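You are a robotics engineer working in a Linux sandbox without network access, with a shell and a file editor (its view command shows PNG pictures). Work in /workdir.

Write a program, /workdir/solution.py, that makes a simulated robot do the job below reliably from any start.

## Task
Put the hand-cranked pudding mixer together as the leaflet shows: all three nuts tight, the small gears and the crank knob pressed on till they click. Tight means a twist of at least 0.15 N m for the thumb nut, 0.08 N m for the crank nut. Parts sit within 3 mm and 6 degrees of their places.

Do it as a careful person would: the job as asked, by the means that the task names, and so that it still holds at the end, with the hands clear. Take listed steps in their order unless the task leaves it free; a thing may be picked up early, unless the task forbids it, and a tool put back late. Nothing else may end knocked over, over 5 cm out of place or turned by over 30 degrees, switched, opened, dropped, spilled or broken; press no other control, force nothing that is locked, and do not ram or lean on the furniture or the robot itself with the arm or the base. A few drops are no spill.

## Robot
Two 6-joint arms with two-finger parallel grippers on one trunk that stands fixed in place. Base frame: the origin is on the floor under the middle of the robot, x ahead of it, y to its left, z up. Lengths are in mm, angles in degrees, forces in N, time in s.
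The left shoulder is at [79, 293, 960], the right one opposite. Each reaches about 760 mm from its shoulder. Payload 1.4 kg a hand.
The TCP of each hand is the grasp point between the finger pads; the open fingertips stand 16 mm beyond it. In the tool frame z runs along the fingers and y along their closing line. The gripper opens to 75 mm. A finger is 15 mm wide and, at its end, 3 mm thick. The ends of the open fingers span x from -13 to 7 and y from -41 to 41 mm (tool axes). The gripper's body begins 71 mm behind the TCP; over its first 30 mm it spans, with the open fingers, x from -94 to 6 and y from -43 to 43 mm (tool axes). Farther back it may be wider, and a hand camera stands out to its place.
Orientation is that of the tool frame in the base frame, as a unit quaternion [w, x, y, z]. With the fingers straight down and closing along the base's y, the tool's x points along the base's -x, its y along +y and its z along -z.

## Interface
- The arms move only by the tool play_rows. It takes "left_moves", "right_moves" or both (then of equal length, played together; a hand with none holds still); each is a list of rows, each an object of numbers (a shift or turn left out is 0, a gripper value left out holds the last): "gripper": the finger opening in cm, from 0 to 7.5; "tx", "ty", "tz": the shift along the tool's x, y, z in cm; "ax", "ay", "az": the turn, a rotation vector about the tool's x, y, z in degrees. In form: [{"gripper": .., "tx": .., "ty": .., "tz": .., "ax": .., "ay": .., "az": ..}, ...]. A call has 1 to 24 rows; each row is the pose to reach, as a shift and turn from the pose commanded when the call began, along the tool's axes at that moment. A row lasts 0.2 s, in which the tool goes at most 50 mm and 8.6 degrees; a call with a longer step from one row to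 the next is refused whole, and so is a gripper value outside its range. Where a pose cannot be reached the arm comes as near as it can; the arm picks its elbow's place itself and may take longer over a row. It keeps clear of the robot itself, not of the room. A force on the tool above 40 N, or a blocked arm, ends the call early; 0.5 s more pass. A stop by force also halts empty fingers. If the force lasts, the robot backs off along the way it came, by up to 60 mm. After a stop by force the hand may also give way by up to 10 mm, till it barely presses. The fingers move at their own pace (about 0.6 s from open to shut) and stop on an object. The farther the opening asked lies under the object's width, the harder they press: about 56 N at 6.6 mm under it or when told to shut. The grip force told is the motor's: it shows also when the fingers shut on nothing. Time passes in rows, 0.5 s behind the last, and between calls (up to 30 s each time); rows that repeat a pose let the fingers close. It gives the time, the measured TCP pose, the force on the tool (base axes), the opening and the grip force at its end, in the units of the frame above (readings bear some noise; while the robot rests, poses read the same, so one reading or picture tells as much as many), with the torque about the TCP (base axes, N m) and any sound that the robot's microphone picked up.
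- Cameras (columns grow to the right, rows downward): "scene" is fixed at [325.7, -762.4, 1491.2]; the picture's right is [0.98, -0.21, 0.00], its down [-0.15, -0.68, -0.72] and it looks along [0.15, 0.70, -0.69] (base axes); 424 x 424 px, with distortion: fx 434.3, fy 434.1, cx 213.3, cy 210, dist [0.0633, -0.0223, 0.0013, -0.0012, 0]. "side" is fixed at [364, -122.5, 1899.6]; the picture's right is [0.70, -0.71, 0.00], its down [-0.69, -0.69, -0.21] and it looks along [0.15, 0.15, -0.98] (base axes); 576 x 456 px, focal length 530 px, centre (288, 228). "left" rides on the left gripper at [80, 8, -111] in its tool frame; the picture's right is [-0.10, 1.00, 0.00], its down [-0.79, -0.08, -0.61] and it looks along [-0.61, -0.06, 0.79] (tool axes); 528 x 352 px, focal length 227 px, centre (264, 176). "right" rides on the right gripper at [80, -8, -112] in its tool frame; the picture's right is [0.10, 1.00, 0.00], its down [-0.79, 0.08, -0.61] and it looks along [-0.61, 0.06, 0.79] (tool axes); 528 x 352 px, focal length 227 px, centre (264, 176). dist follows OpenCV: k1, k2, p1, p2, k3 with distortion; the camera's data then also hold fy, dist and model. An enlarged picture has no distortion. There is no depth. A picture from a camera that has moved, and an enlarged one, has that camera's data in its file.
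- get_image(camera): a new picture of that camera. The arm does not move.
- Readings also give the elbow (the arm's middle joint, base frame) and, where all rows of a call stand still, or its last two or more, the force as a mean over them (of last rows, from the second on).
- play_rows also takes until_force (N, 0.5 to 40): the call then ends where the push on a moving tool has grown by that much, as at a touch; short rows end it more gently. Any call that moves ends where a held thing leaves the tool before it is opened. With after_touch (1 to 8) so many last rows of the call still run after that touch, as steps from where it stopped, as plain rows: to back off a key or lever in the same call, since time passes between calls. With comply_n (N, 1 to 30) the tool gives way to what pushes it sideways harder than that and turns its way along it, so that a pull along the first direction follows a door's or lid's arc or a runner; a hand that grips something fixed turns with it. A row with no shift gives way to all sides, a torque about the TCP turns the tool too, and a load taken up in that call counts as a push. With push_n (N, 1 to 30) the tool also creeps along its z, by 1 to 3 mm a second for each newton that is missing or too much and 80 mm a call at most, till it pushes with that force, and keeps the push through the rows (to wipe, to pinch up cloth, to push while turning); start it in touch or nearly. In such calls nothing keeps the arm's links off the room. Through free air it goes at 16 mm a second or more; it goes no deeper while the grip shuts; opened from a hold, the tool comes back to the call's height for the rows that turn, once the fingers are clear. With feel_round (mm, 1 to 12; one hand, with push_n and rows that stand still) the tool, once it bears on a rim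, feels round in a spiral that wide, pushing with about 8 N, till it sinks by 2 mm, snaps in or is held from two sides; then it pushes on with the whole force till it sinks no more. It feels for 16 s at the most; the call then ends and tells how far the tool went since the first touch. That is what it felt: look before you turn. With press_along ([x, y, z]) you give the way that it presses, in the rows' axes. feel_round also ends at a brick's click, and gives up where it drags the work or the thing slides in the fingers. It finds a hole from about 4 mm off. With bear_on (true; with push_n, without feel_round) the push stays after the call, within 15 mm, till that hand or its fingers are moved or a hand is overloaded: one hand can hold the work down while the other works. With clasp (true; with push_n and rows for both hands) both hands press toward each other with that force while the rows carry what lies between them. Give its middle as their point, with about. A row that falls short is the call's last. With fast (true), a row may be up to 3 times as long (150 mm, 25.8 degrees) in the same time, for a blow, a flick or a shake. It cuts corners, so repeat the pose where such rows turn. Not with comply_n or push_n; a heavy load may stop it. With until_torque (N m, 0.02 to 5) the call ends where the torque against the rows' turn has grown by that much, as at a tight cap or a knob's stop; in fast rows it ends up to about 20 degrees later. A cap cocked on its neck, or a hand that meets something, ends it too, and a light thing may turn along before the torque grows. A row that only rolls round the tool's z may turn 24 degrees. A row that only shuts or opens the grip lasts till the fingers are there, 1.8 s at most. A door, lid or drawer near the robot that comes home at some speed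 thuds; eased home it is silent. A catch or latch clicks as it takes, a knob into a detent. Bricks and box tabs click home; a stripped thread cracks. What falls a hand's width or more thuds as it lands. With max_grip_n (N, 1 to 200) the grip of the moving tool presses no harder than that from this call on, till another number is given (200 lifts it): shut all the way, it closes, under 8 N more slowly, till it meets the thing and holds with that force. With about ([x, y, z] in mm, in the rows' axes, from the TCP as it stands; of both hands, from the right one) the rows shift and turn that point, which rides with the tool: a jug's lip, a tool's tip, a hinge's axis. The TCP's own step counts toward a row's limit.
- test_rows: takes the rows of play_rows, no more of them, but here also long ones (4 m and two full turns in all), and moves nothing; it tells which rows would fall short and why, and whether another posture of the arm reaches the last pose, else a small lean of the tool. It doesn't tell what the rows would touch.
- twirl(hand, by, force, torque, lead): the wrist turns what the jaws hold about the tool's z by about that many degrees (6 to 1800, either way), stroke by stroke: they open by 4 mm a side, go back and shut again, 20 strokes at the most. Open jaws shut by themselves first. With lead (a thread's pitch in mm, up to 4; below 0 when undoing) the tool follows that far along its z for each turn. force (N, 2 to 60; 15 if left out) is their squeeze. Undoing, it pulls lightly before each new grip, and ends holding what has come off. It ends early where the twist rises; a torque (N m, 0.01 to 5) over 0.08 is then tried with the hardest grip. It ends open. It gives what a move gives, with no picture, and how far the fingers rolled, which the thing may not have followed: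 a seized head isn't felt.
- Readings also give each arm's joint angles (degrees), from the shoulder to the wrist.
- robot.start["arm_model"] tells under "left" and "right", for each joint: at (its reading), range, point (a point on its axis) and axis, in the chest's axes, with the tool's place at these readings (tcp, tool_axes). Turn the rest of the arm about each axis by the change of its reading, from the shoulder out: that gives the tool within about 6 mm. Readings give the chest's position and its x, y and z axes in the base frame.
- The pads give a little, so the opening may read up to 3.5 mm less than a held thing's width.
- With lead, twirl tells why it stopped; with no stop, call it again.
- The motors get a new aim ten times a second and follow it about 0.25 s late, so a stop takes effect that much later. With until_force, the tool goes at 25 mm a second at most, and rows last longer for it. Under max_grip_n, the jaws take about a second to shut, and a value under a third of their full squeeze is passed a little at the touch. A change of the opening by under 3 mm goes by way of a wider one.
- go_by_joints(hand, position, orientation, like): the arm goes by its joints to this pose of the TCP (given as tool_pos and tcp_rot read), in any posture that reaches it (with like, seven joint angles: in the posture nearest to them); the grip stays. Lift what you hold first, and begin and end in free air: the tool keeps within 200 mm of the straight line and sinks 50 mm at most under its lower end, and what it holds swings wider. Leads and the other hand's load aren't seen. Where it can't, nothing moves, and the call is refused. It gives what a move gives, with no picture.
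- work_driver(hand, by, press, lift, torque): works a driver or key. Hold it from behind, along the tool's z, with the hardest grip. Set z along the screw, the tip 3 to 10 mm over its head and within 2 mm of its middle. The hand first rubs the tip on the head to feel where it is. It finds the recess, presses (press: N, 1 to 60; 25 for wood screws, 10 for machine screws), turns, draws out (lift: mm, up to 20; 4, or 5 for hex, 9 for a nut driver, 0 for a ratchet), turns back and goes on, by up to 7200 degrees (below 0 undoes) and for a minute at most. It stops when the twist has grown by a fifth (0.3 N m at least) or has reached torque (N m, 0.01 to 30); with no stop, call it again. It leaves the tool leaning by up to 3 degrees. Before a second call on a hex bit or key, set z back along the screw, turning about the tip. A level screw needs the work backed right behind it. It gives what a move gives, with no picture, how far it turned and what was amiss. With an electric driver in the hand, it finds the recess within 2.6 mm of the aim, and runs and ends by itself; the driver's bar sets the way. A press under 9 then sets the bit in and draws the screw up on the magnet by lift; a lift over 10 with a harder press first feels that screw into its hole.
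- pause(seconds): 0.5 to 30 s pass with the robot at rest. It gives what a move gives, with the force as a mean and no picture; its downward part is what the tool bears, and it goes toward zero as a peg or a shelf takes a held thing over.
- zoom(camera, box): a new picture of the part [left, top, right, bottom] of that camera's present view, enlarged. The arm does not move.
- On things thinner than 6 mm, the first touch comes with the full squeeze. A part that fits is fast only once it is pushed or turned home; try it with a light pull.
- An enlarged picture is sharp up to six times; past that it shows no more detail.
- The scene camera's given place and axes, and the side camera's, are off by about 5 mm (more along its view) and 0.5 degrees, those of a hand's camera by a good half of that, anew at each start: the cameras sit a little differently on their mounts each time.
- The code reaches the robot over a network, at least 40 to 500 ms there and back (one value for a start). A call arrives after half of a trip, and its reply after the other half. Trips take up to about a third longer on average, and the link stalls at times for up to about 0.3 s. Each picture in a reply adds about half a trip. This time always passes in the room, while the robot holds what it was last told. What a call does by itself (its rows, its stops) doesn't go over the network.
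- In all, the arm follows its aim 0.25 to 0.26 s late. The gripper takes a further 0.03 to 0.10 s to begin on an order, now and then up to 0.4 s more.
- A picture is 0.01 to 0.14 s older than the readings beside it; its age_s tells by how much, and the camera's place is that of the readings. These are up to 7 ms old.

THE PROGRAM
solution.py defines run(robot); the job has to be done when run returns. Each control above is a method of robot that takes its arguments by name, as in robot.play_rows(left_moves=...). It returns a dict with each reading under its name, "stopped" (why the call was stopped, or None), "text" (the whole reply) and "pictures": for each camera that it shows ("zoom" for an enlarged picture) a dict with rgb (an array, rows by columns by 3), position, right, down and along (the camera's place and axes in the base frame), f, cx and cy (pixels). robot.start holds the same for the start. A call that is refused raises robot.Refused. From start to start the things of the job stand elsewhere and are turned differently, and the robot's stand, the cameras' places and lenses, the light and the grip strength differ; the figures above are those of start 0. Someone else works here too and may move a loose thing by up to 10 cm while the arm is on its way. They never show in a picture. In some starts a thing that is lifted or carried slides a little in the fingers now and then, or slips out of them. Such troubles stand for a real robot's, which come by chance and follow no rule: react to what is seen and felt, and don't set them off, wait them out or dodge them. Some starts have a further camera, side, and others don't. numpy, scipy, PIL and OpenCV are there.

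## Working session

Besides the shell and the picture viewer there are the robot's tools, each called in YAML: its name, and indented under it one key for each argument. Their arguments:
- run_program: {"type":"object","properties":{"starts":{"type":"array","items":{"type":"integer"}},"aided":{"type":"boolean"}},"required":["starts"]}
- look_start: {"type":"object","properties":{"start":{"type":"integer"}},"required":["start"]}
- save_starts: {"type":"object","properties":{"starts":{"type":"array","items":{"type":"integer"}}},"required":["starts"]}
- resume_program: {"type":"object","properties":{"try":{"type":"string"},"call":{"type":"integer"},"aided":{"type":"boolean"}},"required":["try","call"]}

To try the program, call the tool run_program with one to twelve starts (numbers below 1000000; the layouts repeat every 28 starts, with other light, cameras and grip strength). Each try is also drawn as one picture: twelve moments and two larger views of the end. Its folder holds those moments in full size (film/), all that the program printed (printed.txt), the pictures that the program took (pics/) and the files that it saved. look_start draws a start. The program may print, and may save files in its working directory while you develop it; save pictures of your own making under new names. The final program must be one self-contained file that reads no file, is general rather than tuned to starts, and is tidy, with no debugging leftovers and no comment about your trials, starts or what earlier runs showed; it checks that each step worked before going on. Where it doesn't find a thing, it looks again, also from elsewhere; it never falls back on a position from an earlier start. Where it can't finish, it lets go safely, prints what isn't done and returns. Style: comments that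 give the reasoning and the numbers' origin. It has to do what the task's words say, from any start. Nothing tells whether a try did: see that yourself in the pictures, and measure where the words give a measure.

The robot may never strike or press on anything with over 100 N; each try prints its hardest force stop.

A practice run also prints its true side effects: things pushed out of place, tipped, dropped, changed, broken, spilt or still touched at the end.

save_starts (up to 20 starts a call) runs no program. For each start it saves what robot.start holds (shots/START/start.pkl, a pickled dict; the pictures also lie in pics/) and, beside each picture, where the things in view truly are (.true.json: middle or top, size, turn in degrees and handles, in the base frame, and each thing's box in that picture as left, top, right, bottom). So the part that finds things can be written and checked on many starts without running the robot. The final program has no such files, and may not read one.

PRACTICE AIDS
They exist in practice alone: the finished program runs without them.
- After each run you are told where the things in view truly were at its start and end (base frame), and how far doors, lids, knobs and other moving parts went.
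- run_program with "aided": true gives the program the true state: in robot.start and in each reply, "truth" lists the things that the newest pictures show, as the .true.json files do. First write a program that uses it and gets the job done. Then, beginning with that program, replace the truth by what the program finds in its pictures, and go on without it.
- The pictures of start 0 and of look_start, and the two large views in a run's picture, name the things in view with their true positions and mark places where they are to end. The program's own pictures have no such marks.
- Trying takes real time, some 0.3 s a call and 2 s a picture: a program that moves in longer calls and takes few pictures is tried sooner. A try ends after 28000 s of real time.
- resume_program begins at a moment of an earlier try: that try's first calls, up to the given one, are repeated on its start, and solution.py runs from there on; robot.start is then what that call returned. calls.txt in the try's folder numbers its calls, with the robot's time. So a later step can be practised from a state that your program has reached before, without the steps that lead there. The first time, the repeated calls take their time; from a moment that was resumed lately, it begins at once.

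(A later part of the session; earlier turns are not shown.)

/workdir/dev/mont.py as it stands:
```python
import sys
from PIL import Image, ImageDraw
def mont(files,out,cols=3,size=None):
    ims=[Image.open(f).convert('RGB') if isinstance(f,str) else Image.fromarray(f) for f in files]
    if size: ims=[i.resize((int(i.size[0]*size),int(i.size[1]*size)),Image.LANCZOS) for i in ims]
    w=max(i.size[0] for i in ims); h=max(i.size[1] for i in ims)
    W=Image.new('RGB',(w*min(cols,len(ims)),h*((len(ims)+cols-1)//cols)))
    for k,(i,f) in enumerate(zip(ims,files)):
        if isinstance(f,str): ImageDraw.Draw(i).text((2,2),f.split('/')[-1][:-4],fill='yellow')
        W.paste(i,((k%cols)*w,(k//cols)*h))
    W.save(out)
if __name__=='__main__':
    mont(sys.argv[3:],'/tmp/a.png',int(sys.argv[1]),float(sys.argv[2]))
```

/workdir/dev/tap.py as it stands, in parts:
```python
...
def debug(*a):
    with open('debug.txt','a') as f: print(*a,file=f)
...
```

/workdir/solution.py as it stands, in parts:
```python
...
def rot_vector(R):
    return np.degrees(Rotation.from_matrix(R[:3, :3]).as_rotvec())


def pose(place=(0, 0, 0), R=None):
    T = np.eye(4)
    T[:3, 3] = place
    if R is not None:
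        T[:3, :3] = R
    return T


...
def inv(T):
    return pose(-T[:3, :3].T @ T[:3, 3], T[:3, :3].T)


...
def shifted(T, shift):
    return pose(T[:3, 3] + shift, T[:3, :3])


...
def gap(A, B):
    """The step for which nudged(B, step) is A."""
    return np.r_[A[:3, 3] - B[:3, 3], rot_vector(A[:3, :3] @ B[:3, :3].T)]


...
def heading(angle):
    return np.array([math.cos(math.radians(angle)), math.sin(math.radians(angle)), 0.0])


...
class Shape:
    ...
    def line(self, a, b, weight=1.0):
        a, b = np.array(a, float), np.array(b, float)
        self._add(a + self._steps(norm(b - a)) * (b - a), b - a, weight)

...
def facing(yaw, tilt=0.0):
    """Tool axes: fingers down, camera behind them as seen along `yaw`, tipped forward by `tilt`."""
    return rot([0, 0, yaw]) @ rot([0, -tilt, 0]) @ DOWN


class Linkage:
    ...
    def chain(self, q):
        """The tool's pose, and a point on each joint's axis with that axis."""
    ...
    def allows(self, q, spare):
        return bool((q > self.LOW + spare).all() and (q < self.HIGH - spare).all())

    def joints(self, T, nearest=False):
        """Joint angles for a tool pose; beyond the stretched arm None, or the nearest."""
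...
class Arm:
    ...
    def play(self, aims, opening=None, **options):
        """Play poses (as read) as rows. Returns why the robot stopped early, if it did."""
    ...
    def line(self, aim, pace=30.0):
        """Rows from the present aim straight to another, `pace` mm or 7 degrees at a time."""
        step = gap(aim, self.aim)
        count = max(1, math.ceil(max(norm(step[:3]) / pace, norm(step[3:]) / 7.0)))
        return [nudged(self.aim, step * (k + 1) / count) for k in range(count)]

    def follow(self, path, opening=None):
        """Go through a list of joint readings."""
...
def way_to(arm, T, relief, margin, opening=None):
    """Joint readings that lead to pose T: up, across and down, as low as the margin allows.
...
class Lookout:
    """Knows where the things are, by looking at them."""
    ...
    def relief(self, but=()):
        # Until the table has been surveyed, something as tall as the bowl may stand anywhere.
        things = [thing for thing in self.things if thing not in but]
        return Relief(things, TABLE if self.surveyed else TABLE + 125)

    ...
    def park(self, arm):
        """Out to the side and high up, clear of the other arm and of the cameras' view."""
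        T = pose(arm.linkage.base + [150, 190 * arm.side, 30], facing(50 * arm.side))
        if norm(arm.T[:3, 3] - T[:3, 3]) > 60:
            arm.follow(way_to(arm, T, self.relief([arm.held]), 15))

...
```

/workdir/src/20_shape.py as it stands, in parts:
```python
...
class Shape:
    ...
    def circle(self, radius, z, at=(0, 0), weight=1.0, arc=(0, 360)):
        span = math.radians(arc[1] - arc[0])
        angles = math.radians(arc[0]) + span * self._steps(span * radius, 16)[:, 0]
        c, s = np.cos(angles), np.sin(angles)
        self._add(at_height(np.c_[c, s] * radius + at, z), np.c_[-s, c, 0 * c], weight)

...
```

```bash
cd /workdir; cat src/50_arm.py src/60_room.py
```

```text
# ======================================================================================
# An arm: where it truly is by its readings, its moves and its camera
# ======================================================================================

class Trouble(Exception):
    """A step did not go as it should."""


class Arm:
    """Poses are true ones in the table's frame, unless they are called `read` or `aim`."""

    # What lies between readings and truth: shift (mm) and tilt of the arm's base, the joints'
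    # offsets, their sag per N m of gravity, a turn of the tool (degrees). The first row is the
    # usual value on this type of arm, the second how much it varies.
    USUAL = np.array([0, 0, 0, 0, -0.8, 0, 0, 0, 0, 0, 0, 0, 0, 0.03, 0.02, 0.3, 0.85, 0, 0, 0, 0.0])
    VARIES = np.array([12, 6, 5, 0.3, 0.35, 0.01, 0.7, 0.7, 1, 3, 2.5, 3.5, 0.01, 0.02, 0.08, 0.12, 0.3, 0.01,
                       0.15, 0.1, 0.01])
    PLAY = np.array([0.11, 0.05, 0.04, 0.04, 0.06, 0.06])       # slack in the joints, degrees

    def __init__(self, robot, name):
        self.robot, self.name = robot, name
        model, chest = robot.start["arm_model"][name], np.round(robot.start["chest position"])
        self.linkage = Linkage(chest + [*model["point"][0][:2], model["point"][1][2]])
        self.side = 1 if name == "left" else -1
        self.errors = self.USUAL.copy()
        self.take(robot.start)
        self.aim = self.read
        self.told_mounts = [inv(self.read) @ camera_pose(robot.start["pictures"][name])]
        self.mount = self.told_mount = self.told_mounts[0]      # the camera in the tool's frame
        self.camera = View(robot.start["pictures"][name])
        self.held, self.hold = None, None       # the thing in the fingers, and its pose there

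    def take(self, reply):
        w, x, y, z = reply[self.name + "_tcp_rot"]
        self.read = pose(reply[self.name + "_tool_pos"], Rotation.from_quat([x, y, z, w]).as_matrix())
        self.opening = reply[self.name + "_grip_width"]
        self.force = np.array(reply[self.name + "_contact_force"], float)
        self.reply = reply

    def call(self, control, **arguments):
        self.take(getattr(self.robot, control)(**arguments))
        return self.reply

    # ---- readings and truth ----

    def base_error(self):
        return nudged(pose(self.linkage.base), self.errors[:6]) @ pose(-self.linkage.base)

    def model(self, q, point=None):
        """The true pose at the joint readings q. Given a point that rides with the tool, also
        how it shifts and turns with each of the errors."""
        weight = self.linkage.weight(q)
        T, points, axes = self.linkage.chain(q + self.errors[6:12] + self.errors[12:18] * weight)
        B = self.base_error()
        T = B @ T @ pose(R=rot(self.errors[18:]))
        if point is None:
            return T
        points = np.r_[[B[:3] @ [*self.linkage.base, 1]] * 3, apply(B, points), [T[:3, 3]] * 3]
        axes = np.r_[np.eye(3), axes @ B[:3, :3].T, T[:3, :3].T]
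        turns = np.c_[np.radians(np.cross(axes, point - points)), axes].T
        return T, np.c_[np.eye(6)[:, :3], turns[:, :9], turns[:, 3:9] * weight, turns[:, 9:]]

    def truly(self, read):
        return self.model(self.linkage.joints(read, nearest=True))

    @property
    def T(self):
        return self.truly(self.read)

    def joints_for(self, T, spare=2.0):
        """The joint readings at which the tool is truly at T; None if it can't get there."""
        q = self.linkage.joints(inv(self.base_error()) @ T @ pose(R=rot(-self.errors[18:])))
        if q is None:
            return None
        read = q - self.errors[6:12] - self.errors[12:18] * self.linkage.weight(q)
        return read if self.linkage.allows(q, spare) and self.linkage.allows(read, spare) else None

    def reading_for(self, T):
        q = self.joints_for(T, spare=0.0)
        if q is None:
            raise Trouble(f"the {self.name} arm can't reach {T[:3, 3].round()}")
        return self.linkage.chain(q)[0]

    # ---- moves ----

    def play(self, aims, opening=None, **options):
        """Play poses (as read) as rows. Returns why the robot stopped early, if it did."""
        for first in range(0, len(aims), 24):
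            rows = []
            for aim in aims[first:first + 24]:
                step = inv(self.aim) @ aim
                numbers = np.r_[step[:3, 3] / 10, rot_vector(step)].round(4).tolist()
                rows.append(dict(zip(("tx", "ty", "tz", "ax", "ay", "az"), numbers)))
                if opening is not None:
                    rows[-1]["gripper"] = float(opening) / 10
            stopped = self.call("play_rows", **{self.name + "_moves": rows}, **options)["stopped"]
            # After a stop, or when the robot has steered by itself, only the reading tells the aim.
            self.aim = self.read if stopped or "push_n" in options else aim
            if stopped:
                return stopped
        return None

    def line(self, aim, pace=30.0):
        """Rows from the present aim straight to another, `pace` mm or 7 degrees at a time."""
        step = gap(aim, self.aim)
        count = max(1, math.ceil(max(norm(step[:3]) / pace, norm(step[3:]) / 7.0)))
        return [nudged(self.aim, step * (k + 1) / count) for k in range(count)]

    def follow(self, path, opening=None):
        """Go through a list of joint readings."""
        poses, aims = [self.linkage.chain(q)[0] for q in path], [self.aim]
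        for T, after in zip(poses, poses[1:] + [None]):
            step = None if after is None else gap(after, aims[-1])
            if step is None or norm(step[:3]) > 44 or norm(step[3:]) > 8:       # a row's limits
                self.aim = aims[-1]
                aims += self.line(T, 44.0)
        self.aim = aims[0]
        stopped = self.play(aims[1:] + aims[-1:], opening)
        if stopped:
            raise Trouble(f"the {self.name} arm was stopped on its way: {stopped}")

    def move(self, T, pace=30.0, opening=None, **options):
        return self.play(self.line(self.reading_for(T), pace), opening, **options)

    def settle(self, T, within=0.5, tries=5):
        """Friction leaves the tool a millimetre or two off its aim: aim off till it reads right."""
        wanted = self.reading_for(T)
        for _ in range(tries):
            miss = gap(wanted, self.read)
            if norm(miss[:2]) < within and abs(miss[2]) < 2 * within and norm(miss[3:]) < 0.7:
                break
            self.play(self.line(nudged(self.aim, miss * (0.7 if norm(miss[:3]) < 3 else 1))))

    def rest(self, seconds=0.5):
        self.call("pause", seconds=seconds)

    # ---- the camera ----

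    def cover(self):
        """What rides with the camera and hides its view."""
        back = inv(self.mount)
        hand = [(finger_shape(self.opening, edges=False), back)]
        return hand + ([(self.held.shape, back @ self.hold)] if self.held else [])

    def picture(self, points=None, margin=0.0):
        """A view of the hand camera; given points, enlarged round them with `margin` mm to spare."""
        if points is None:
            picture = self.robot.get_image(camera=self.name)["pictures"][self.name]
        else:
            self.camera.T = self.T @ self.mount
            box = self.camera.frame(points, margin)
            picture = self.robot.zoom(camera=self.name, box=box)["pictures"]["zoom"]
        # The arm creeps after a move, and the picture's own data tell where to.
        self.told_camera = camera_pose(picture)
        self.read = self.told_camera @ inv(self.told_mount)
        return View(picture, self.T @ self.mount, self.cover())

    def compare_mount(self):
        """Straight after a picture at rest: learn where the readings put the camera on the tool."""
        self.rest()
        self.told_mounts.append(inv(self.read) @ self.told_camera)
        steps = [gap(T, self.told_mounts[0]) for T in self.told_mounts]
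        self.told_mount = nudged(self.told_mounts[0], np.median(steps, 0))

    def find_mount(self, views):
        """The camera sits some millimetres off its told place; the open fingers show by how much."""
        views = [view.moved(self.told_mount) for view in views]
        fingers, spread = finger_shape(self.opening), [3, 3, 3.5, 0.25, 0.25, 0.25]
        fits = [fit(views, fingers, pose([x, y, 0]), spread, reach=3, anchor=np.eye(4))
                for x in (-4, 0, 4) for y in (-4, 0, 4)]
        best = max(fits, key=lambda found: found.score)
        self.mount = inv(best.T) @ self.told_mount
        return best.score


def calibrate(arms, sightings, T):
    """Fit the arms' errors, and the pose T of one upright thing, to sightings of that thing.

    A sighting is (arm, joint readings, the thing's pose in the camera's frame, its covariance
    there). Returns the thing's pose and how many standard deviations each sighting is off."""
    size = len(Arm.USUAL)
    weights = np.ones(len(sightings))
    for _ in range(6):
        H = np.diag(np.r_[np.tile(Arm.VARIES ** -2, len(arms)), 1e-4, 1e-4, 1e-4])
        b = H @ np.r_[np.concatenate([Arm.USUAL - arm.errors for arm in arms]), 0, 0, 0]
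        misfits = []
        for (arm, q, seen, covariance), weight in zip(sightings, weights):
            tool, rates = arm.model(q, T[:3, 3])
            camera = tool @ arm.mount
            turn, slack = np.kron(np.eye(2), camera[:3, :3]), rates[:, 6:12] * Arm.PLAY
            info = np.linalg.inv(turn @ covariance @ turn.T + slack @ slack.T)
            J = np.zeros((6, len(b)))
            J[:, arms.index(arm) * size:][:, :size] = rates
            J[:, -3:] = -np.eye(6)[:, [0, 1, 5]]
            miss = gap(T, camera @ seen)
            H += weight * J.T @ info @ J
            b += weight * J.T @ info @ miss
            misfits.append(math.sqrt(miss @ info @ miss / 6))
        step = np.linalg.solve(H, b)
        for k, arm in enumerate(arms):
            arm.errors = arm.errors + step[k * size:][:size]
        T = nudged(T, np.r_[step[-3:-1], 0, 0, 0, step[-1]])
        if norm(step) < 3:      # once it has closed in, let outliers count less
            weights = 1 / (1 + (np.array(misfits) / 2.5) ** 2)
    return T, misfits


# ======================================================================================
# Keeping clear: a height map of the table, and ways and viewpoints over it
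# ======================================================================================

class Relief:
    """Heights of the things on the table, over a `level` that holds wherever nothing is known."""

    CELL, CORNER, CELLS = 2.0, np.array([0, -1000]), np.array([500, 1000])

    def __init__(self, things=(), level=TABLE):
        self.heights = {0: np.full(self.CELLS, level, np.float32)}
        solids = [apply(thing.T, corners) for thing in things for corners in thing.shape.hulls]
        for corners in sorted(solids, key=lambda corners: corners[:, 2].max()):
            outline = cv2.convexHull(self.cells(corners)[:, ::-1].astype(np.int32))
            cv2.fillConvexPoly(self.heights[0], outline, max(level, float(corners[:, 2].max())))

    def cells(self, points):
        return np.clip(np.round((points[..., :2] - self.CORNER) / self.CELL), 0, self.CELLS - 1).astype(int)

    def under(self, points, beside=0):
        """The greatest height within `beside` mm of each point."""
        if beside not in self.heights:
            width = 2 * round(beside / self.CELL) + 1
            disc = cv2.getStructuringElement(cv2.MORPH_ELLIPSE, (width, width))
            self.heights[beside] = cv2.dilate(self.heights[0], disc)
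        cells = self.cells(points)
        return self.heights[beside][cells[..., 0], cells[..., 1]]

    def room(self, points, beside):
        """The least height of the points over what lies within `beside` mm of them."""
        return float((points[..., 2] - self.under(points, beside)).min())


def body_of(arm, opening=None):
    """Points on the hand and what it holds, in the tool's frame."""
    points = hand_points(round(arm.opening if opening is None else opening), arm.side)
    return np.r_[points, apply(arm.hold, arm.held.shape.corners)] if arm.held else points


def straight(arm, A, B):
    """Joint readings along the straight line from pose A to pose B; None if it leaves the reach."""
    step = gap(B, A)
    count = math.ceil(max(norm(step[:3]) / 10, norm(step[3:]) / 2, 1))
    path = [arm.joints_for(nudged(A, step * k / count), spare=0.0) for k in range(count + 1)]
    return None if any(q is None for q in path) else path


def swing(a, b):
    """Joint readings from a to b, all joints moving evenly."""
    return list(np.linspace(a, b, math.ceil(np.abs(b - a).max() / 1.2) + 2))


def raised(arm, T, height):
    """Pose T lifted to that height, and drawn in toward the arm's base as far as its reach asks."""
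    inward = unit((arm.linkage.base - T[:3, 3]) * [1, 1, 0])
    lift = max(height - T[2, 3], 0.0)
    for share in (0, 0.15, 0.3, 0.6, 1.0):
        high = shifted(T, lift * (UP + share * inward))
        if arm.joints_for(high, spare=0.5) is not None:
            return high
    return T


def way_to(arm, T, relief, margin, opening=None):
    """Joint readings that lead to pose T: up, across and down, as low as the margin allows.

    Leaving and arriving, the hand may be nearer than the margin, but no nearer than it ends up."""
    start, body = arm.T, body_of(arm, max(arm.opening, opening or 0))

    def room(path, beside):
        return min(relief.room(apply(arm.model(q), body), beside) for q in path[::3] + path[-1:])

    for height in [-1000] + [max(start[2, 3], T[2, 3]) + more for more in (0, 30, 70, 120, 180, 250)]:
        up, down = straight(arm, start, raised(arm, start, height)), straight(arm, raised(arm, T, height), T)
        if up is None:      # at the very edge of the reach
            up = [arm.linkage.joints(arm.read, nearest=True)]
        if down is None:
            continue
        across = swing(up[-1], down[0])
        if (room(across, 14) > margin and room(up, 2) > min(room(up[:1], 2) - 1, 4)
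                and room(down, 2) > min(room(down[-1:], 2) - 1, 4)):
            return up + across + down
    raise Trouble(f"the {arm.name} arm has no clear way to {T[:3, 3].round()}")


def viewpoints(arm, point, distances, relief, margin, furthest):
    """Clear poses, as (pose, joints, turn, tilt), whose camera sees the point past the fingertips.

    No part of the hand goes beyond x = `furthest`, behind which the leaflet stands."""
    out = point - arm.linkage.base
    body, found = body_of(arm), []
    for distance in distances:
        # The fingers hide the lower half of the picture; this ray is the middle of the upper half.
        seen = arm.mount[:3, 3] + distance * np.array([-0.34, 0, 0.94])
        for turn in (0, -25, 25, -50, 50, -75, 75, -100, 100):
            for tilt in (0, -15, 15, 30, 45):
                R = facing(math.degrees(math.atan2(out[1], out[0])) + turn, tilt)
                T = pose(point - R @ seen, R)
                q = arm.joints_for(T, spare=6.0)
                # Nearer than 220 mm to the trunk, or far across it, the robot would be in its own way.
                if q is not None and T[0, 3] > 220 and -75 < q[0] * arm.side < 80:
                    points = apply(T, body)
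                    if relief.room(points, 14) > margin and points[:, 0].max() < furthest:
                        found.append((T, q, turn, tilt))
    return found
```

```bash
cd /workdir; cat src/70_sight.py dev/tap.py dev/collect.py dev/lib.py dev/shapes1.py
```

```text
# ======================================================================================
# Finding the things
# ======================================================================================

class Thing:
    def __init__(self, name, shape, T):
        self.name, self.shape, self.T = name, shape, T


class Lookout:
    """Knows where the things are, by looking at them."""

    def __init__(self, robot):
        self.robot = robot
        self.arms = [Arm(robot, "left"), Arm(robot, "right")]
        self.things, self.bowl = [], None
        self.surveyed = False
        self.furthest = 700.0

    def relief(self, but=()):
        # Until the table has been surveyed, something as tall as the bowl may stand anywhere.
        things = [thing for thing in self.things if thing not in but]
        return Relief(things, TABLE if self.surveyed else TABLE + 125)

    def go(self, arm, T, opening=None):
        for other in self.arms:
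            if other is not arm:
                self.park(other)
        arm.follow(way_to(arm, T, self.relief([arm.held]), 15, opening), opening)

    def park(self, arm):
        """Out to the side and high up, clear of the other arm and of the cameras' view."""
        T = pose(arm.linkage.base + [150, 190 * arm.side, 30], facing(50 * arm.side))
        if norm(arm.T[:3, 3] - T[:3, 3]) > 60:
            arm.follow(way_to(arm, T, self.relief([arm.held]), 15))

    def bowl_guesses(self, views):
        """Likely places of the bowl: green patches with its round outline."""
        poses = poses_at(np.arange(250, 850, 6), np.arange(-600, 600, 6), [TABLE], [0])
        scores = np.zeros(len(poses))
        for view in views:
            points, tangents, weights = view.outline(self.bowl.shape, upright([550, 0, TABLE]))
            wall = np.abs(np.hypot(points[:, 0], points[:, 1]) - 84) < 12
            red, green, blue = view.blurred(1.5).transpose(2, 0, 1) + 10
            mint = ((green > 1.08 * red) & (green > blue)).astype(np.float32)
            mint = cv2.GaussianBlur(mint, (0, 0), 40 * view.scale([550, 0, TABLE]))
            share = sample(mint, view.pixels(poses[:, :3, 3] + 55 * UP))
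            outline = view.agreement((points[wall], tangents[wall], weights[wall]), poses, 4, 80)
            scores = np.maximum(scores, (outline + 0.5 * share) * view.shows(poses[:, :3, 3] + 55 * UP))
        return [T for T, _ in peaks(poses, scores, 3, 80)]

    def sight_bowl(self, view, yaw_known):
        """Fit the bowl in a view whose direction may be 9 degrees off."""
        shape, fits = self.bowl.shape, []
        yaws = [0] if yaw_known else range(0, 180, 10)
        swings = np.array([view.T @ pose(R=rot([x, y, 0])) @ inv(view.T)
                           for x in np.arange(-9, 9.1, 0.6) for y in np.arange(-9, 9.1, 0.6)])
        for yaw in yaws:
            T = self.bowl.T @ upright([0, 0, 0], yaw)
            scores = view.agreement(view.outline(shape, T), swings @ T, 2.5)
            fits += [(score, T) for T, score in peaks(swings @ T, scores, 2, 4)]
        fits = [fit([view], shape, T, [20, 20, 20, 4, 4, 6], reach=reach)
                for _, T in sorted(fits, key=lambda pair: -pair[0])[:4] for reach in (4, 9)]
        best = max(fits, key=lambda found: found.score)
        # The rim's two edges are 3.7 mm apart, and a fit can take one for the other.
        tries = [fit([view], shape, shifted(best.T, 3 * way * axis), [20, 20, 20, 4, 4, 6], reach=2)
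                 for axis in view.T[:3, :3].T for way in (-1, 1)]
        return max(tries + [best], key=lambda found: found.score)

    def learn_arms(self):
        """Find the bowl, and learn the arms' errors by seeing it from postures that differ a lot."""
        for arm in self.arms:
            self.park(arm)
        fixed = [View(self.robot.get_image(camera=name)["pictures"][name])
                 for name in ("scene", "side") if name in self.robot.start["pictures"]]
        self.bowl = Thing("bowl", bowl_shape(), upright([550, 0, TABLE]))
        guesses, sightings = self.bowl_guesses(fixed), []
        self.bowl.T = guesses.pop(0)
        for arm in sorted(self.arms, key=lambda arm: norm(arm.linkage.base - self.bowl.T[:3, 3])):
            used, pictures, seen = [], [], 0
            while seen < 6:
                if len(used) > 14:
                    raise Trouble(f"the {arm.name} hand's camera does not find the bowl")
                middle = self.bowl.T[:3, 3] + 50 * UP
                options = viewpoints(arm, middle, (300, 380), self.relief(), 15, middle[0] + 100)
                if used:
                    T, q, _, _ = max(options, key=lambda o: min(norm((o[1] - q) * [2, 1, 1, 1, 1, 0.5]) for q in used))
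                else:
                    T, q, _, _ = min(options, key=lambda o: abs(o[2]) + abs(o[3] - 15))
                used.append(q)
                self.go(arm, T, 75)
                view = arm.picture()
                pictures.append(view)
                found = self.sight_bowl(view, bool(sightings))
                if found.score > 0.45:
                    close = arm.picture(apply(found.T, self.bowl.shape.corners), 6)
                    arm.compare_mount()
                    found = fit([close], self.bowl.shape, close.T @ inv(view.T) @ found.T, [10, 10, 10, 3, 3, 3])
                    view = close
                debug("cal", arm.name, q.round(), round(found.score, 2), found.T[:3, 3].round(1))
                if found.score < 0.55:
                    if not sightings and guesses:
                        self.bowl.T, used = guesses.pop(0), []
                    continue
                if not sightings:
                    self.bowl.T = upright([*found.T[:2, 3], TABLE], yaw_of(found.T))
                turn = np.kron(np.eye(2), view.T[:3, :3])
                # Neighbouring edge samples err alike, so a fit is less sure than its sum says.
                covariance = 9 * np.linalg.inv(turn.T @ found.info @ turn + 0.01 * np.eye(6))
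                q = arm.linkage.joints(view.told @ inv(arm.told_mount), nearest=True)
                sightings.append((arm, q, inv(view.T) @ found.T, covariance))
                seen += 1
                if seen in (1, 6):
                    score = arm.find_mount(pictures)
                    debug("mount", round(score, 2), gap(arm.mount, arm.told_mount).round(2))
                self.bowl.T, misfits = calibrate(self.arms, sightings, self.bowl.T)
            debug(arm.errors.round(2), np.round(misfits, 1), self.bowl.T[:3, 3].round(1))
        self.things.append(self.bowl)
        self.furthest = self.bowl.T[0, 3] + 100


import pickle, time
np.set_printoptions(suppress=True, linewidth=200, precision=2)
def debug(*a):
    with open('debug.txt','a') as f: print(*a,file=f)
class Tap:
    """records calls"""
    def __init__(s, robot):
        s._r = robot; s.start = robot.start; s.Refused = robot.Refused; s.log = [('start', {}, robot.start)]; s.truth = robot.start.get('truth'); s.notes = []
    def __getattr__(s, name):
        f = getattr(s._r, name)
        def g(**kw):
            try: r = f(**kw)
            except s.Refused as e:
                s.log.append((name, kw, e)); raise
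            s.log.append((name, kw, r))
            if r.get('truth'): s.truth = r['truth']
            return r
        return g
    def save(s, **extra):
        pickle.dump(dict(log=[(n, k, r if isinstance(r, dict) else str(r)) for n, k, r in s.log], notes=s.notes, **extra), open('log.pkl', 'wb'))
def pack(v): return dict(rgb=v.rgb,f=v.f,cx=v.centre[0]+.5,cy=v.centre[1]+.5,position=v.T[:3,3],right=v.T[:3,0],down=v.T[:3,1],along=v.T[:3,2])
def run(robot):
    robot=Tap(robot); out=dict(survey=[],orbit=[],truth={})
    def note():
        for t in robot.truth: out['truth'][t['name'],tuple(t['centre'][:2])]=t
    try:
        L=Lookout(robot); note(); t0=time.time(); L.learn_arms(); debug(time.time()-t0); note()
        out['bowl']=L.bowl.T; out['mount']={a.name:a.mount for a in L.arms}
        for arm in L.arms:
            for y in (0,230,460,690):
                for x in (330,500,670):
                    p=np.array([x,(y-115+230*(arm.side<0)*0+115)*arm.side,TABLE])
                    o=viewpoints(arm,p,(300,360,430),L.relief(),15,L.furthest)
                    if not o: debug('no view',p); continue
                    T=min(o,key=lambda o:abs(o[2])*.3+abs(o[3])+.3*norm(apply(o[0],arm.mount[:3,3])-p))[0]
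                    L.go(arm,T); v=arm.picture(); note(); out['survey'].append((arm.name,pack(v)))
                    for box in([0,0,264,176],[264,0,528,176]):
                        pic=robot.zoom(camera=arm.name,box=box)['pictures']['zoom']
                        out['survey'].append((arm.name,pack(View(pic,arm.truly(camera_pose(pic)@inv(arm.told_mount))@arm.mount))))
        done=set(); off=L.bowl.T[:3,3]+56*UP-[t for t in out['truth'].values() if 'bowl' in t['name']][0]['centre']; out['off']=off
        for t in sorted(out['truth'].values(),key=lambda t:(t['centre'][1]>0,t['centre'][0])):
            if t['name'] in done or 'leaflet' in t['name'] or 'bowl' in t['name']: continue
            done.add(t['name']); p=np.array(t['centre'])+off; arm=L.arms[0 if p[1]>0 else 1]
            big='tray' in t['name']
            o=viewpoints(arm,p,(230,280,340,400) if not big else (380,450),L.relief(),15,L.furthest); used=[]
            pts=apply(upright(p,t['yaw']),lattice(-np.array(t['size'])/2,np.array(t['size'])/2,999))
            for k in range(3 if big else 6):
                if not o: break
                D=[apply(x[0],arm.mount[:3,3])-p for x in o]
                if not used: i=int(np.argmax([unit(d)[2]-norm(d)/2000 for d in D]))
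                else: i=int(np.argmax([min(norm(unit(d)-u) for u in used)-norm(d)/1500 for d in D]))
                used.append(unit(D[i])); L.go(arm,o[i][0]); v=arm.picture(pts,4); out['orbit'].append((arm.name,pack(v),t))
    finally:
        pickle.dump(out,open('out.pkl','wb'))
import glob, pickle, json, sys, os
_src=''.join(open(f).read() for f in sorted(glob.glob('/workdir/src/*.py')))
exec(compile(_src,'src','exec'))
from PIL import Image, ImageDraw
sys.path.insert(0,'/workdir/dev')
from mont import mont
def draw(view,items,up=1,things=(),gain=1.0):
    im=np.clip(view.rgb*float(gain),0,255).astype(np.uint8)
    im=cv2.resize(im,None,fx=up,fy=up,interpolation=cv2.INTER_CUBIC)
    for k,(shape,T) in enumerate(items):
        p,t,w=view.outline(shape,T,list(things)+[i for j,i in enumerate(items) if j!=k])
        if len(p)==0: continue
        for u in (view.pixels(apply(T,p))+.5)*up-.5:
            cv2.circle(im,(int(round(u[0]*16)),int(round(u[1]*16))),8*(up>1)+4,[(255,0,255),(255,255,0),(0,255,255)][k%3],-1,cv2.LINE_AA,4)
    return im
def quat_pose(p,q): return pose(p,Rotation.from_quat([q[1],q[2],q[3],q[0]]).as_matrix())
def topview(view,T,z,ext,res,gain=1.):
    xs=np.arange(ext[0],ext[1],res); ys=np.arange(ext[3],ext[2],-res)
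    X,Y=np.meshgrid(xs,ys); P=apply(T,np.stack([X,Y,0*X+z],-1))
    return np.clip(sample(view.rgb,view.pixels(P))*float(gain),0,255).astype(np.uint8)
def small_gear(rt=13.4,rr=10.8,at=4,ar=11,h=12,rc=7.8,H=16.8,rd=.8):
    s=Shape(.7); o=cog(12,(rr,-ar),(rt,-at),(rt,at),(rr,ar))
    s.prism(o,0,h,foot=.3,side=0,filled=False); s.cone(rr,0,rr,h,top=0,foot=0,side=0)
    for k in range(12):
        s.prism(o[4*k:4*k+4],0,h,top=0,foot=0,side=0)
        for c in o[4*k+1:4*k+3]: s.line([*c,0],[*c,h],.2)
    s.cone(rc,h,rc,H-rd,top=.3,foot=.5); s.shoulder(rc,H,rd)
    return s
def nut(rt,rr,z0,H,rh,rc):
    s=Shape(.7); o=cog(16,(rt,0),(rr,11.25))
    s.prism(o,z0,H,foot=.7,side=0,filled=False); s.cone(rr,z0,rr,H,top=0,foot=0,side=0); s.rod([0,0,z0],(rt+rr)/2+.15,[0,0,H],(rt+rr)/2+.15)
    s.circle(rh,H,weight=2); s.cone(rc,0,rc,z0,top=0,foot=.5)
    return s
def thumb_nut(rt=14.1,rr=13.4,z0=3,H=15,rh=4.2,rc=11): return nut(rt,rr,z0,H,rh,rc)
def crank_nut(rt=12.1,rr=11.5,z0=3,H=13,rh=3.3,rc=9): return nut(rt,rr,z0,H,rh,rc)
def knob(rs=9.3,z1=17,rn=9.6,z2=23,R=12,H=36,rd=3.5):
    s=Shape(.7); s.cone(rs,0,rs,z1,top=0,foot=1); s.cone(rn,z1,R,z2,top=.5,foot=.5); s.cone(R,z2,R,H-rd,top=0,foot=0); s.shoulder(R,H,rd)
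    return s
def large_gear(rt=25.4,rr=22.8,at=2,ar=5,h=12,rh=10,z1=24.5,rx=9.2,z2=33,rx2=7.8,H=34,ro=4.2,N=24,hx=30):
    N=round(N); s=Shape(.9); o=cog(N,(rr,-ar),(rt,-at),(rt,at),(rr,ar))
    s.prism(o,0,h,foot=.3,side=0,filled=False); s.cone(rr+.7,0,rr+.7,h,top=0,foot=0,side=0); s.rod([0,0,0],rt-.1,[0,0,h],rt-.1)
    s.cone(rh,h,rh,z1,top=.5,foot=1); s.prism(ring(rx,6,start=hx),z1,z2,side=1); s.loop(ring(rx2,6,start=hx),H); s.circle(ro,H,weight=2)
    return s
def beater(r=4,z1=88,r2=3.2,z2=90,z3=99,r3=1.6,H=104,w=1.3,a0=4,b0=24,a1=26,b1=29,a2=30.3,b2=45,a3=20,b3=68,a4=4,b4=73,rf=3.5):
    s=Shape(1.2); s.cone(r,1,r,z1,top=0,foot=0); s.circle(rf,0); s.cone(r2,z2,r2,z3,top=0,foot=0); s.cone(r2,z3,r3,H,foot=0)
    for k in range(4):
        P=[a*heading(90*k)+b*UP for a,b in((a0,b0),(a1,b1),(a2,b2),(a3,b3),(a4,b4))]
        for a,b in zip(P,P[1:]): s.rod(a,w,b,w,.6)
    return s
def bridge(L=126,W=28,h=8,sx=111,sr=4.6,bx=36,br=4.6,px=64,pr=2.8,pz=20,ra=4,za=42,rt=3,H=54):
    s=Shape(1.5); s.prism(box(-L,L,-W,W),0,h); s.pitch=.8
    for g in(-1,1):
        s.circle(sr,h,(g*sx,0)); s.circle(br,h,(g*bx,0)); s.cone(pr,h,pr,pz,(g*px,0),top=.5,foot=.3,side=.5)
    s.cone(ra,h,ra,za,top=.3,foot=.3,side=.6); s.cone(rt,za,rt,H,top=.6,foot=0)
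    return s
def cover(L=57,W=29.5,H=23,ro=11,tx=73,tw=9,th=5,px=64,pr=3.6):
    s=Shape(1.2); s.prism(box(-L,L,-W,W),0,H); s.circle(ro,H)
    for g in(-1,1): s.prism(box(g*L,g*tx,-tw,tw),0,th); s.circle(pr,th,(g*px,0))
    return s
def crank(R=14.5,h=8,rx=9.6,x0=13,x1=59.5,w=7.6,hb=8,px=50,pr=4,pz=21.5,pt=3,H=23):
    s=Shape(.8); s.cone(R,0,R,h,top=0,foot=.5); s.circle(R,h,arc=(32,328)); s.loop(ring(rx,6,start=30),h,1.5)
    s.prism(box(x0,x1,-w,w),0,hb,top=0,foot=0,side=0)
    for z,k in((hb,1),(0,.5)):
        P=[[x0,-w,z],[x1,-w,z],[x1,w,z],[x0,w,z]]
        for a,b in zip(P,P[1:]): s.line(a,b,k)
    s.cone(pr,hb,pr,pz,(px,0),top=0,foot=.5); s.circle(pt,H,(px,0))
    return s
def lid(R=97.7,y0=30,z0=5,z1=8,Ru=90,yu=30,ky=62,rs=7,zs=17,rk=9.7,H=28,rd=2):
    def seg(R,y,n): a=math.asin(y/R); t=np.linspace(a,math.pi-a,n); return np.c_[np.cos(t),np.sin(t)]*R
    s=Shape(1.5); s.prism(seg(R,y0,33),z0,z1,side=0); s.prism(seg(Ru,yu,17),0,z0,top=0,side=0); s.pitch=.8
    s.cone(rs,z1,rs,zs,(0,ky),top=0,foot=1); s.cone(rk,zs,rk,H-rd,(0,ky),top=0,foot=1); s.shoulder(rk,H,rd,(0,ky))
    return s
def rounded(a,b,r): return np.concatenate([ring(r,16,(sx*(a-r),sy*(b-r)),90*k)[:5] for k,(sx,sy) in enumerate(((1,1),(-1,1),(-1,-1),(1,-1)))])
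def tray(a=137.5,b=150,r=12,zt=11,ins=2.5,H=12):
    s=Shape(4); s.prism(rounded(a,b,r),0,zt,top=1,foot=1,side=0); s.loop(rounded(a-2*ins,b-2*ins,r-2*ins),H-1,.5)
    return s
def gear_tray(a=137.5,b=150,r=12,zt=11,ins=2.5,H=12,x1=-13,x2=82,y=97,ro=9,ri=5.5,hz=24):
    s=tray(a,b,r,zt,ins,H); s.pitch=1; s.solids=[]
    s.prism(rounded(a-.5,b-.5,r),0,4,top=0,foot=0,side=0)
    for x in(x1,x2): s.cone(ro,4,ro,hz,(x,y)); s.circle(ri,hz,(x,y))
    return s
```

View /workdir/start0/pics/000_side.png

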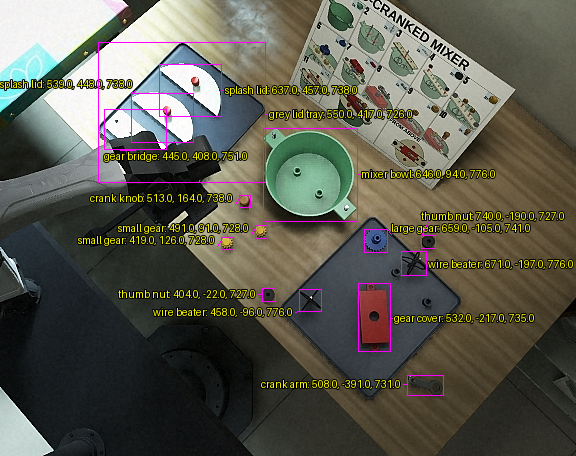

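```bash
cd /workdir; ls shots/0 shots/0/pics runs runs/010_start0 | head -60; cat shots/0/pics/000_side.true.json | python3 -c "
import json,sys
d=json.load(sys.stdin)
for t in (d if isinstance(d,list) else d.get('things',d)): print(t)
"; ls pics | head -50
```

```text
runs:
002_start0
003_start0
004_start0
005_start2
006_start10
006_start15
006_start2
006_start5
006_start8
006_start9
007_start10
007_start2
008_start2
008_start5
009_start0
009_start13
009_start15
009_start2
010_start0
010_start15

runs/010_start0:
calls.txt
debug.txt
film
film.png
out.pkl
pics
printed.txt
solution.py

shots/0:
pics
start.pkl

shots/0/pics:
000_left.json
000_left.png
000_left.true.json
000_right.json
000_right.png
000_right.true.json
000_scene.json
000_scene.png
000_scene.true.json
000_side.json
000_side.png
000_side.true.json
{'name': 'mixer bowl', 'centre': [646.0, 94.0, 776.0], 'size': [252.0, 191.0, 112.0], 'yaw': -92.0, 'tilt': 0, 'foot_top_z': [720.0, 832.0], 'box': [263, 128, 357, 221]}
{'name': 'wire beater', 'centre': [671.0, -197.0, 776.0], 'size': [45.0, 45.0, 104.0], 'yaw': -117.0, 'tilt': 0, 'foot_top_z': [724.0, 828.0], 'box': [401, 251, 426, 275]}
{'name': 'wire beater', 'centre': [458.0, -96.0, 776.0], 'size': [45.0, 45.0, 104.0], 'yaw': 52.0, 'tilt': 0, 'foot_top_z': [724.0, 828.0], 'box': [299, 289, 321, 311]}
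{'name': 'gear bridge', 'centre': [445.0, 408.0, 751.0], 'size': [252.0, 56.0, 54.0], 'yaw': -85.0, 'tilt': 0, 'foot_top_z': [724.0, 778.0], 'box': [104, 109, 166, 149]}
{'name': 'large gear', 'centre': [659.0, -105.0, 741.0], 'size': [47.0, 46.0, 34.0], 'yaw': 22.0, 'tilt': 0, 'foot_top_z': [724.0, 758.0], 'box': [364, 229, 387, 252]}
{'name': 'gear cover', 'centre': [532.0, -217.0, 735.0], 'size': [146.0, 59.0, 23.0], 'yaw': 47.0, 'tilt': 0, 'foot_top_z': [724.0, 747.0], 'box': [358, 283, 390, 351]}
{'name': 'crank arm', 'centre': [508.0, -391.0, 731.0], 'size': [73.0, 29.0, 23.0], 'yaw': 119.0, 'tilt': 0, 'foot_top_z': [720.0, 743.0], 'box': [407, 375, 443, 395]}
{'name': 'splash lid', 'centre': [539.0, 448.0, 738.0], 'size': [186.0, 68.0, 28.0], 'yaw': -85.0, 'tilt': 0, 'foot_top_z': [724.0, 752.0], 'box': [131, 93, 193, 142]}
{'name': 'splash lid', 'centre': [637.0, 457.0, 738.0], 'size': [186.0, 68.0, 28.0], 'yaw': -85.0, 'tilt': 0, 'foot_top_z': [724.0, 752.0], 'box': [159, 64, 221, 116]}
{'name': 'small gear', 'centre': [419.0, 126.0, 728.0], 'size': [23.0, 23.0, 17.0], 'yaw': 82.0, 'tilt': 0, 'foot_top_z': [720.0, 737.0], 'box': [221, 237, 233, 249]}
{'name': 'small gear', 'centre': [491.0, 91.0, 728.0], 'size': [23.0, 23.0, 17.0], 'yaw': 157.0, 'tilt': 0, 'foot_top_z': [720.0, 737.0], 'box': [255, 225, 267, 238]}
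{'name': 'thumb nut', 'centre': [404.0, -22.0, 727.0], 'size': [28.0, 28.0, 15.0], 'yaw': 54.0, 'tilt': 0, 'foot_top_z': [720.0, 735.0], 'box': [262, 288, 275, 301]}
{'name': 'thumb nut', 'centre': [740.0, -190.0, 727.0], 'size': [28.0, 28.0, 15.0], 'yaw': 170.0, 'tilt': 0, 'foot_top_z': [720.0, 735.0], 'box': [421, 235, 435, 248]}
{'name': 'crank nut', 'centre': [462.0, 227.0, 726.0], 'size': [24.0, 24.0, 13.0], 'yaw': -29.0, 'tilt': 0, 'foot_top_z': [720.0, 733.0]}
{'name': 'crank knob', 'centre': [513.0, 164.0, 738.0], 'size': [24.0, 24.0, 36.0], 'yaw': -24.0, 'tilt': 0, 'foot_top_z': [720.0, 756.0], 'box': [239, 195, 250, 207]}
{'name': 'grey lid tray', 'centre': [550.0, 417.0, 726.0], 'size': [275.0, 300.0, 12.0], 'yaw': -85.0, 'tilt': 0, 'foot_top_z': [720.0, 732.0], 'box': [98, 42, 265, 182]}
```

```bash
cd /workdir; cat > dev/layouts.py <<'E'
import json,glob,numpy as np,cv2,math
def layout(s):
    seen={}
    for f in sorted(glob.glob(f'/workdir/shots/{s}/pics/*.true.json')):
        d=json.load(open(f))
        for t in (d if isinstance(d,list) else d.get('things',d)): seen[t['name'],tuple(t['centre'][:2])]=t
    return list(seen.values())
if __name__=='__main__':
    col={'bowl':(120,220,120),'beater':(255,0,255),'bridge':(200,200,200),'large':(255,100,0),'cover':(0,0,255),'crank arm':(100,140,140),'lid':(255,255,255),'small':(0,200,255),'thumb':(0,0,0),'crank nut':(0,255,200),'knob':(0,90,200),'tray':(110,90,80),'leaflet':(230,230,250)}
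    ims=[]
    for s in range(20):
        im=np.full((230,400,3),150,np.uint8); k=0.25
        P=lambda p:(int(200-p[1]*k),int(225-p[0]*k))
        for b in(293,-293):
            cv2.circle(im,P((79,b)),int(470*k),(170,170,170),1); cv2.circle(im,P((79,b)),4,(0,0,0),-1)
        L=layout(s)
        for t in sorted(L,key=lambda t:'tray' not in t['name']):
            c=[v for n,v in col.items() if n in t['name']][-1]
            a=math.radians(t['yaw']); R=np.array([[math.cos(a),-math.sin(a)],[math.sin(a),math.cos(a)]])
            q=np.array([[-1,-1],[1,-1],[1,1],[-1,1]])*np.array(t['size'][:2])/2@R.T+t['centre'][:2]
            if 'bowl' in t['name']:
                cv2.circle(im,P(t['centre']),int(95*k),c,-1); q=np.array([[-126,-19],[126,-19],[126,19],[-126,19]])@R.T+t['centre'][:2]
            cv2.fillConvexPoly(im,np.array([P(p) for p in q]),c)
        cv2.putText(im,f'{s} n={len(L)}',(2,14),0,.5,(0,0,0),1); im[:,-1]=0; im[-1]=0; ims.append(im)
    cv2.imwrite('/workdir/pics/layouts.png',np.vstack([np.hstack(ims[i:i+4]) for i in range(0,20,4)]))
E
python3 dev/layouts.py; tail -32 runs/010_start15/calls.txt | cut -c1-200 | head -8
```

```text
192 270.1 s zoom
193 275.6 s play_rows
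194 277.2 s play_rows
195 277.2 s zoom
196 280.7 s play_rows
197 280.8 s zoom
198 286.2 s play_rows
199 287.6 s play_rows
```

View /workdir/pics/layouts.png

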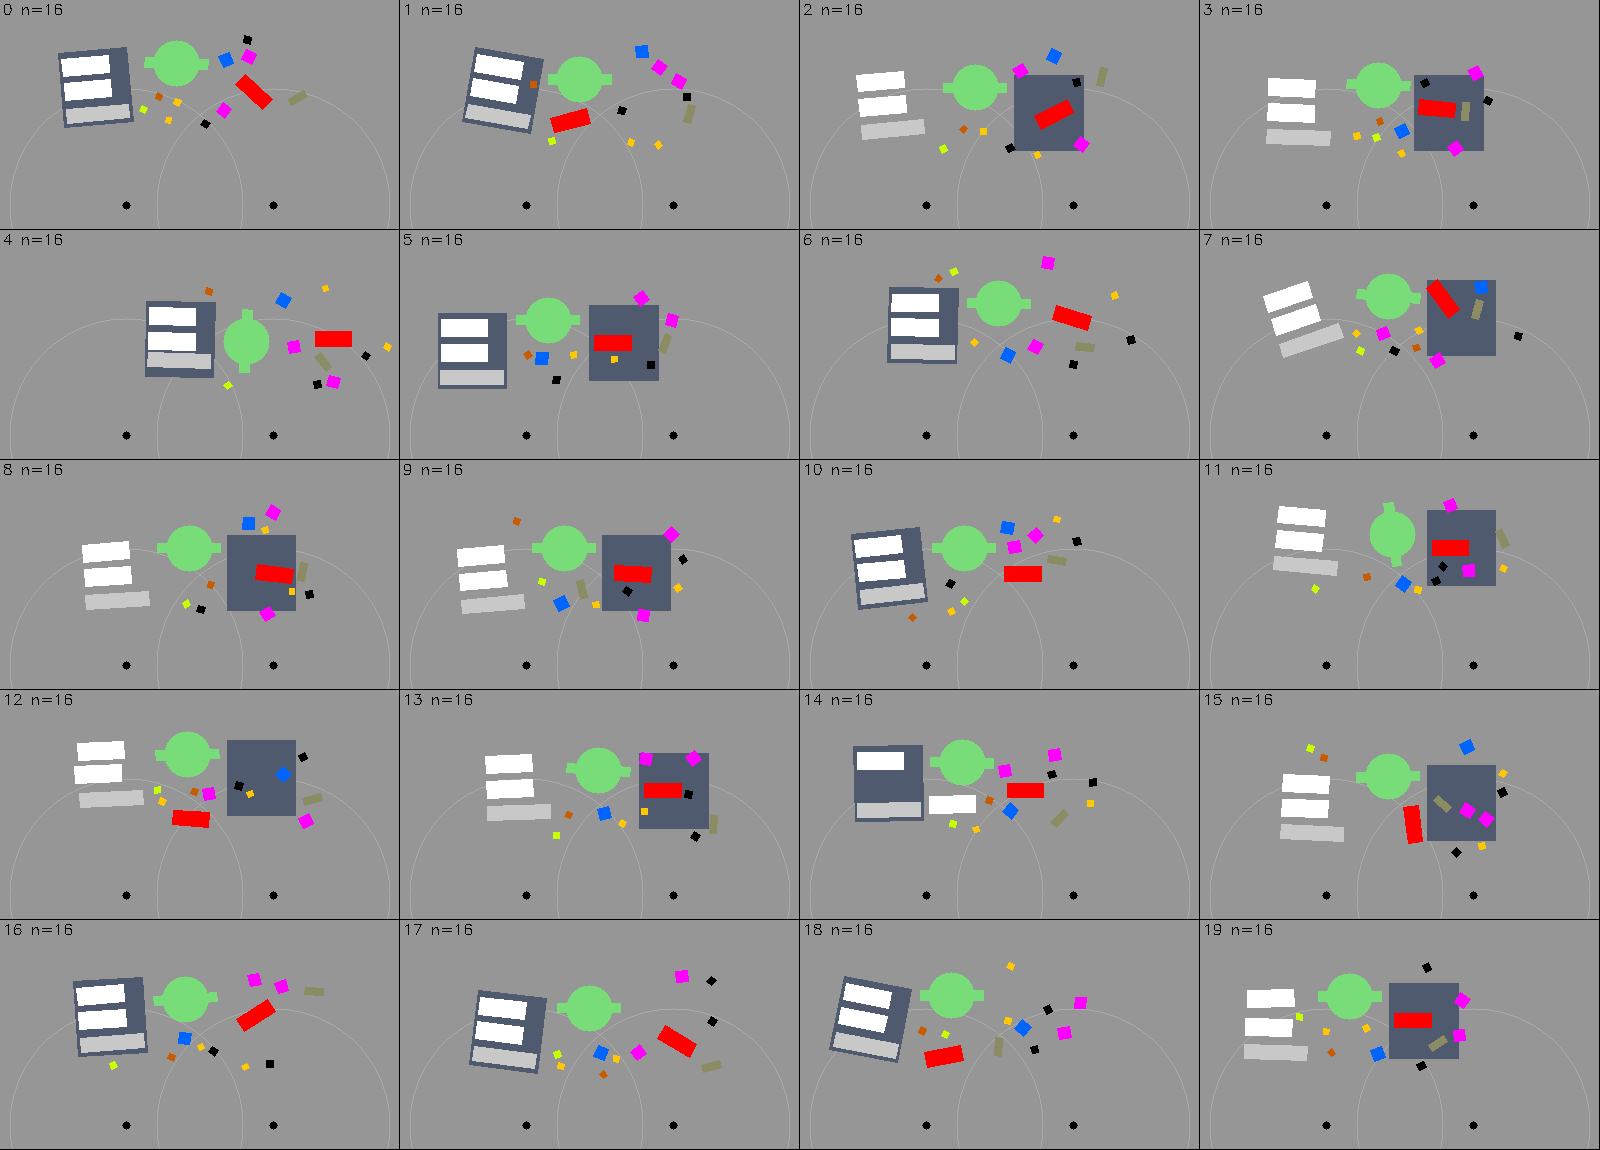

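```bash
cd /workdir; cat > dev/probe1.py <<'E'
def rows_for(arm,aims):
    rows=[]
    for aim in aims:
        step=inv(arm.aim)@aim
        rows.append(dict(zip(("tx","ty","tz","ax","ay","az"),np.r_[step[:3,3]/10,rot_vector(step)].round(4).tolist())))
    return rows
def run(robot):
    L=Lookout(robot); out=[]
    for a in L.arms: L.park(a)
    rng=np.random.default_rng(int(abs(robot.start['right_tool_pos'][1])*10))
    for arm in L.arms:
        home=pose(arm.linkage.base+[330,0,-40],facing(0,10))
        arm.follow(way_to(arm,home,L.relief(),15)); q0=arm.linkage.joints(arm.aim)
        n=0; t0=time.time()
        while n<260:
            az=rng.uniform(-85,70)*arm.side; r=rng.uniform(130,480)
            T=pose(arm.linkage.base*[1,1,0]+r*heading(az)+[0,0,rng.choice([735,800,870,950])],facing(az+rng.uniform(-115,115),rng.choice([-15,0,0,15,30,45,55])))
            q=arm.linkage.joints(T)
            if q is None or not arm.linkage.allows(q,2) or T[0,3]<170: continue
            n+=1
            aims=[arm.linkage.chain(x)[0] for x in np.linspace(q0,q,9)[1:]]
            try: r=robot.test_rows(**{arm.name+'_moves':rows_for(arm,aims)})
            except robot.Refused as e: r=dict(text='REFUSED '+str(e))
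            out.append((arm.name,q0,q,{k:v for k,v in r.items() if k!='pictures'}))
        debug(time.time()-t0)
        L.park(arm)
    pickle.dump(out,open('out.pkl','wb'))
    arm=L.arms[1]
    arm.follow(way_to(arm,pose(arm.linkage.base+[400,0,-40],facing(0,0)),L.relief(),15))
    back=arm.aim
    arm.play(arm.line(shifted(arm.aim,[150,0,0]))); debug(arm.reply['text'],arm.reply['stopped'],gap(arm.read,arm.aim))
    arm.play(arm.line(shifted(arm.aim,[-10,0,0]))); debug(arm.reply['text'],gap(arm.read,arm.aim))
    arm.play(arm.line(back)); debug(arm.reply['text'],gap(arm.read,arm.aim))
E
cat src/*.py dev/tap.py dev/probe1.py > solution.py
```

```text
(no output)
```

run_program:
  starts: [0]
  aided: true

```text
start 0: the program ran to its end; ended at 54 s after 530 calls; force stops 0; side effects: none; picture: runs/011_start0/film.png
truly, at the start (base frame, mm): mixer bowl middle [646.0, 94.0, 776.0], turned -92.0 degrees; wire beater middle [671.0, -197.0, 776.0], turned -117.0 degrees; wire beater middle [458.0, -96.0, 776.0], turned 52.0 degrees; gear bridge middle [445.0, 408.0, 751.0], turned -85.0 degrees; large gear middle [659.0, -105.0, 741.0], turned 22.0 degrees; gear cover middle [532.0, -217.0, 735.0], turned 47.0 degrees; crank arm middle [508.0, -391.0, 731.0], turned 119.0 degrees; splash lid middle [539.0, 448.0, 738.0], turned -85.0 degrees; splash lid middle [637.0, 457.0, 738.0], turned -85.0 degrees; small gear middle [419.0, 126.0, 728.0], turned 82.0 degrees; small gear middle [491.0, 91.0, 728.0], turned 157.0 degrees; thumb nut middle [404.0, -22.0, 727.0], turned 54.0 degrees; thumb nut middle [740.0, -190.0, 727.0], turned 170.0 degrees; crank nut middle [462.0, 227.0, 726.0], turned -29.0 degrees; crank knob middle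 [513.0, 164.0, 738.0], turned -24.0 degrees; grey lid tray middle [550.0, 417.0, 726.0], turned -85.0 degrees
truly, at the end (base frame, mm): mixer bowl middle [646.0, 94.0, 776.0], turned -92.0 degrees; wire beater middle [671.0, -197.0, 776.0], turned -117.0 degrees; wire beater middle [458.0, -96.0, 776.0], turned 52.0 degrees; gear bridge middle [445.0, 408.0, 751.0], turned -85.0 degrees; large gear middle [659.0, -105.0, 741.0], turned 22.0 degrees; gear cover middle [532.0, -217.0, 735.0], turned 47.0 degrees; crank arm middle [508.0, -391.0, 731.0], turned 119.0 degrees; splash lid middle [539.0, 448.0, 738.0], turned -85.0 degrees; splash lid middle [637.0, 457.0, 738.0], turned -85.0 degrees; small gear middle [419.0, 126.0, 728.0], turned 82.0 degrees; small gear middle [491.0, 91.0, 728.0], turned 157.0 degrees; thumb nut middle [404.0, -22.0, 727.0], turned 54.0 degrees; thumb nut middle [740.0, -190.0, 727.0], turned 170.0 degrees; crank nut middle [462.0, 227.0, 726.0], turned -29.0 degrees; crank knob middle [513.0, 164.0, 738.0], turned -24.0 degrees; grey gear tray middle [548.0, -196.0, 732.0], turned -90.0 degrees
```

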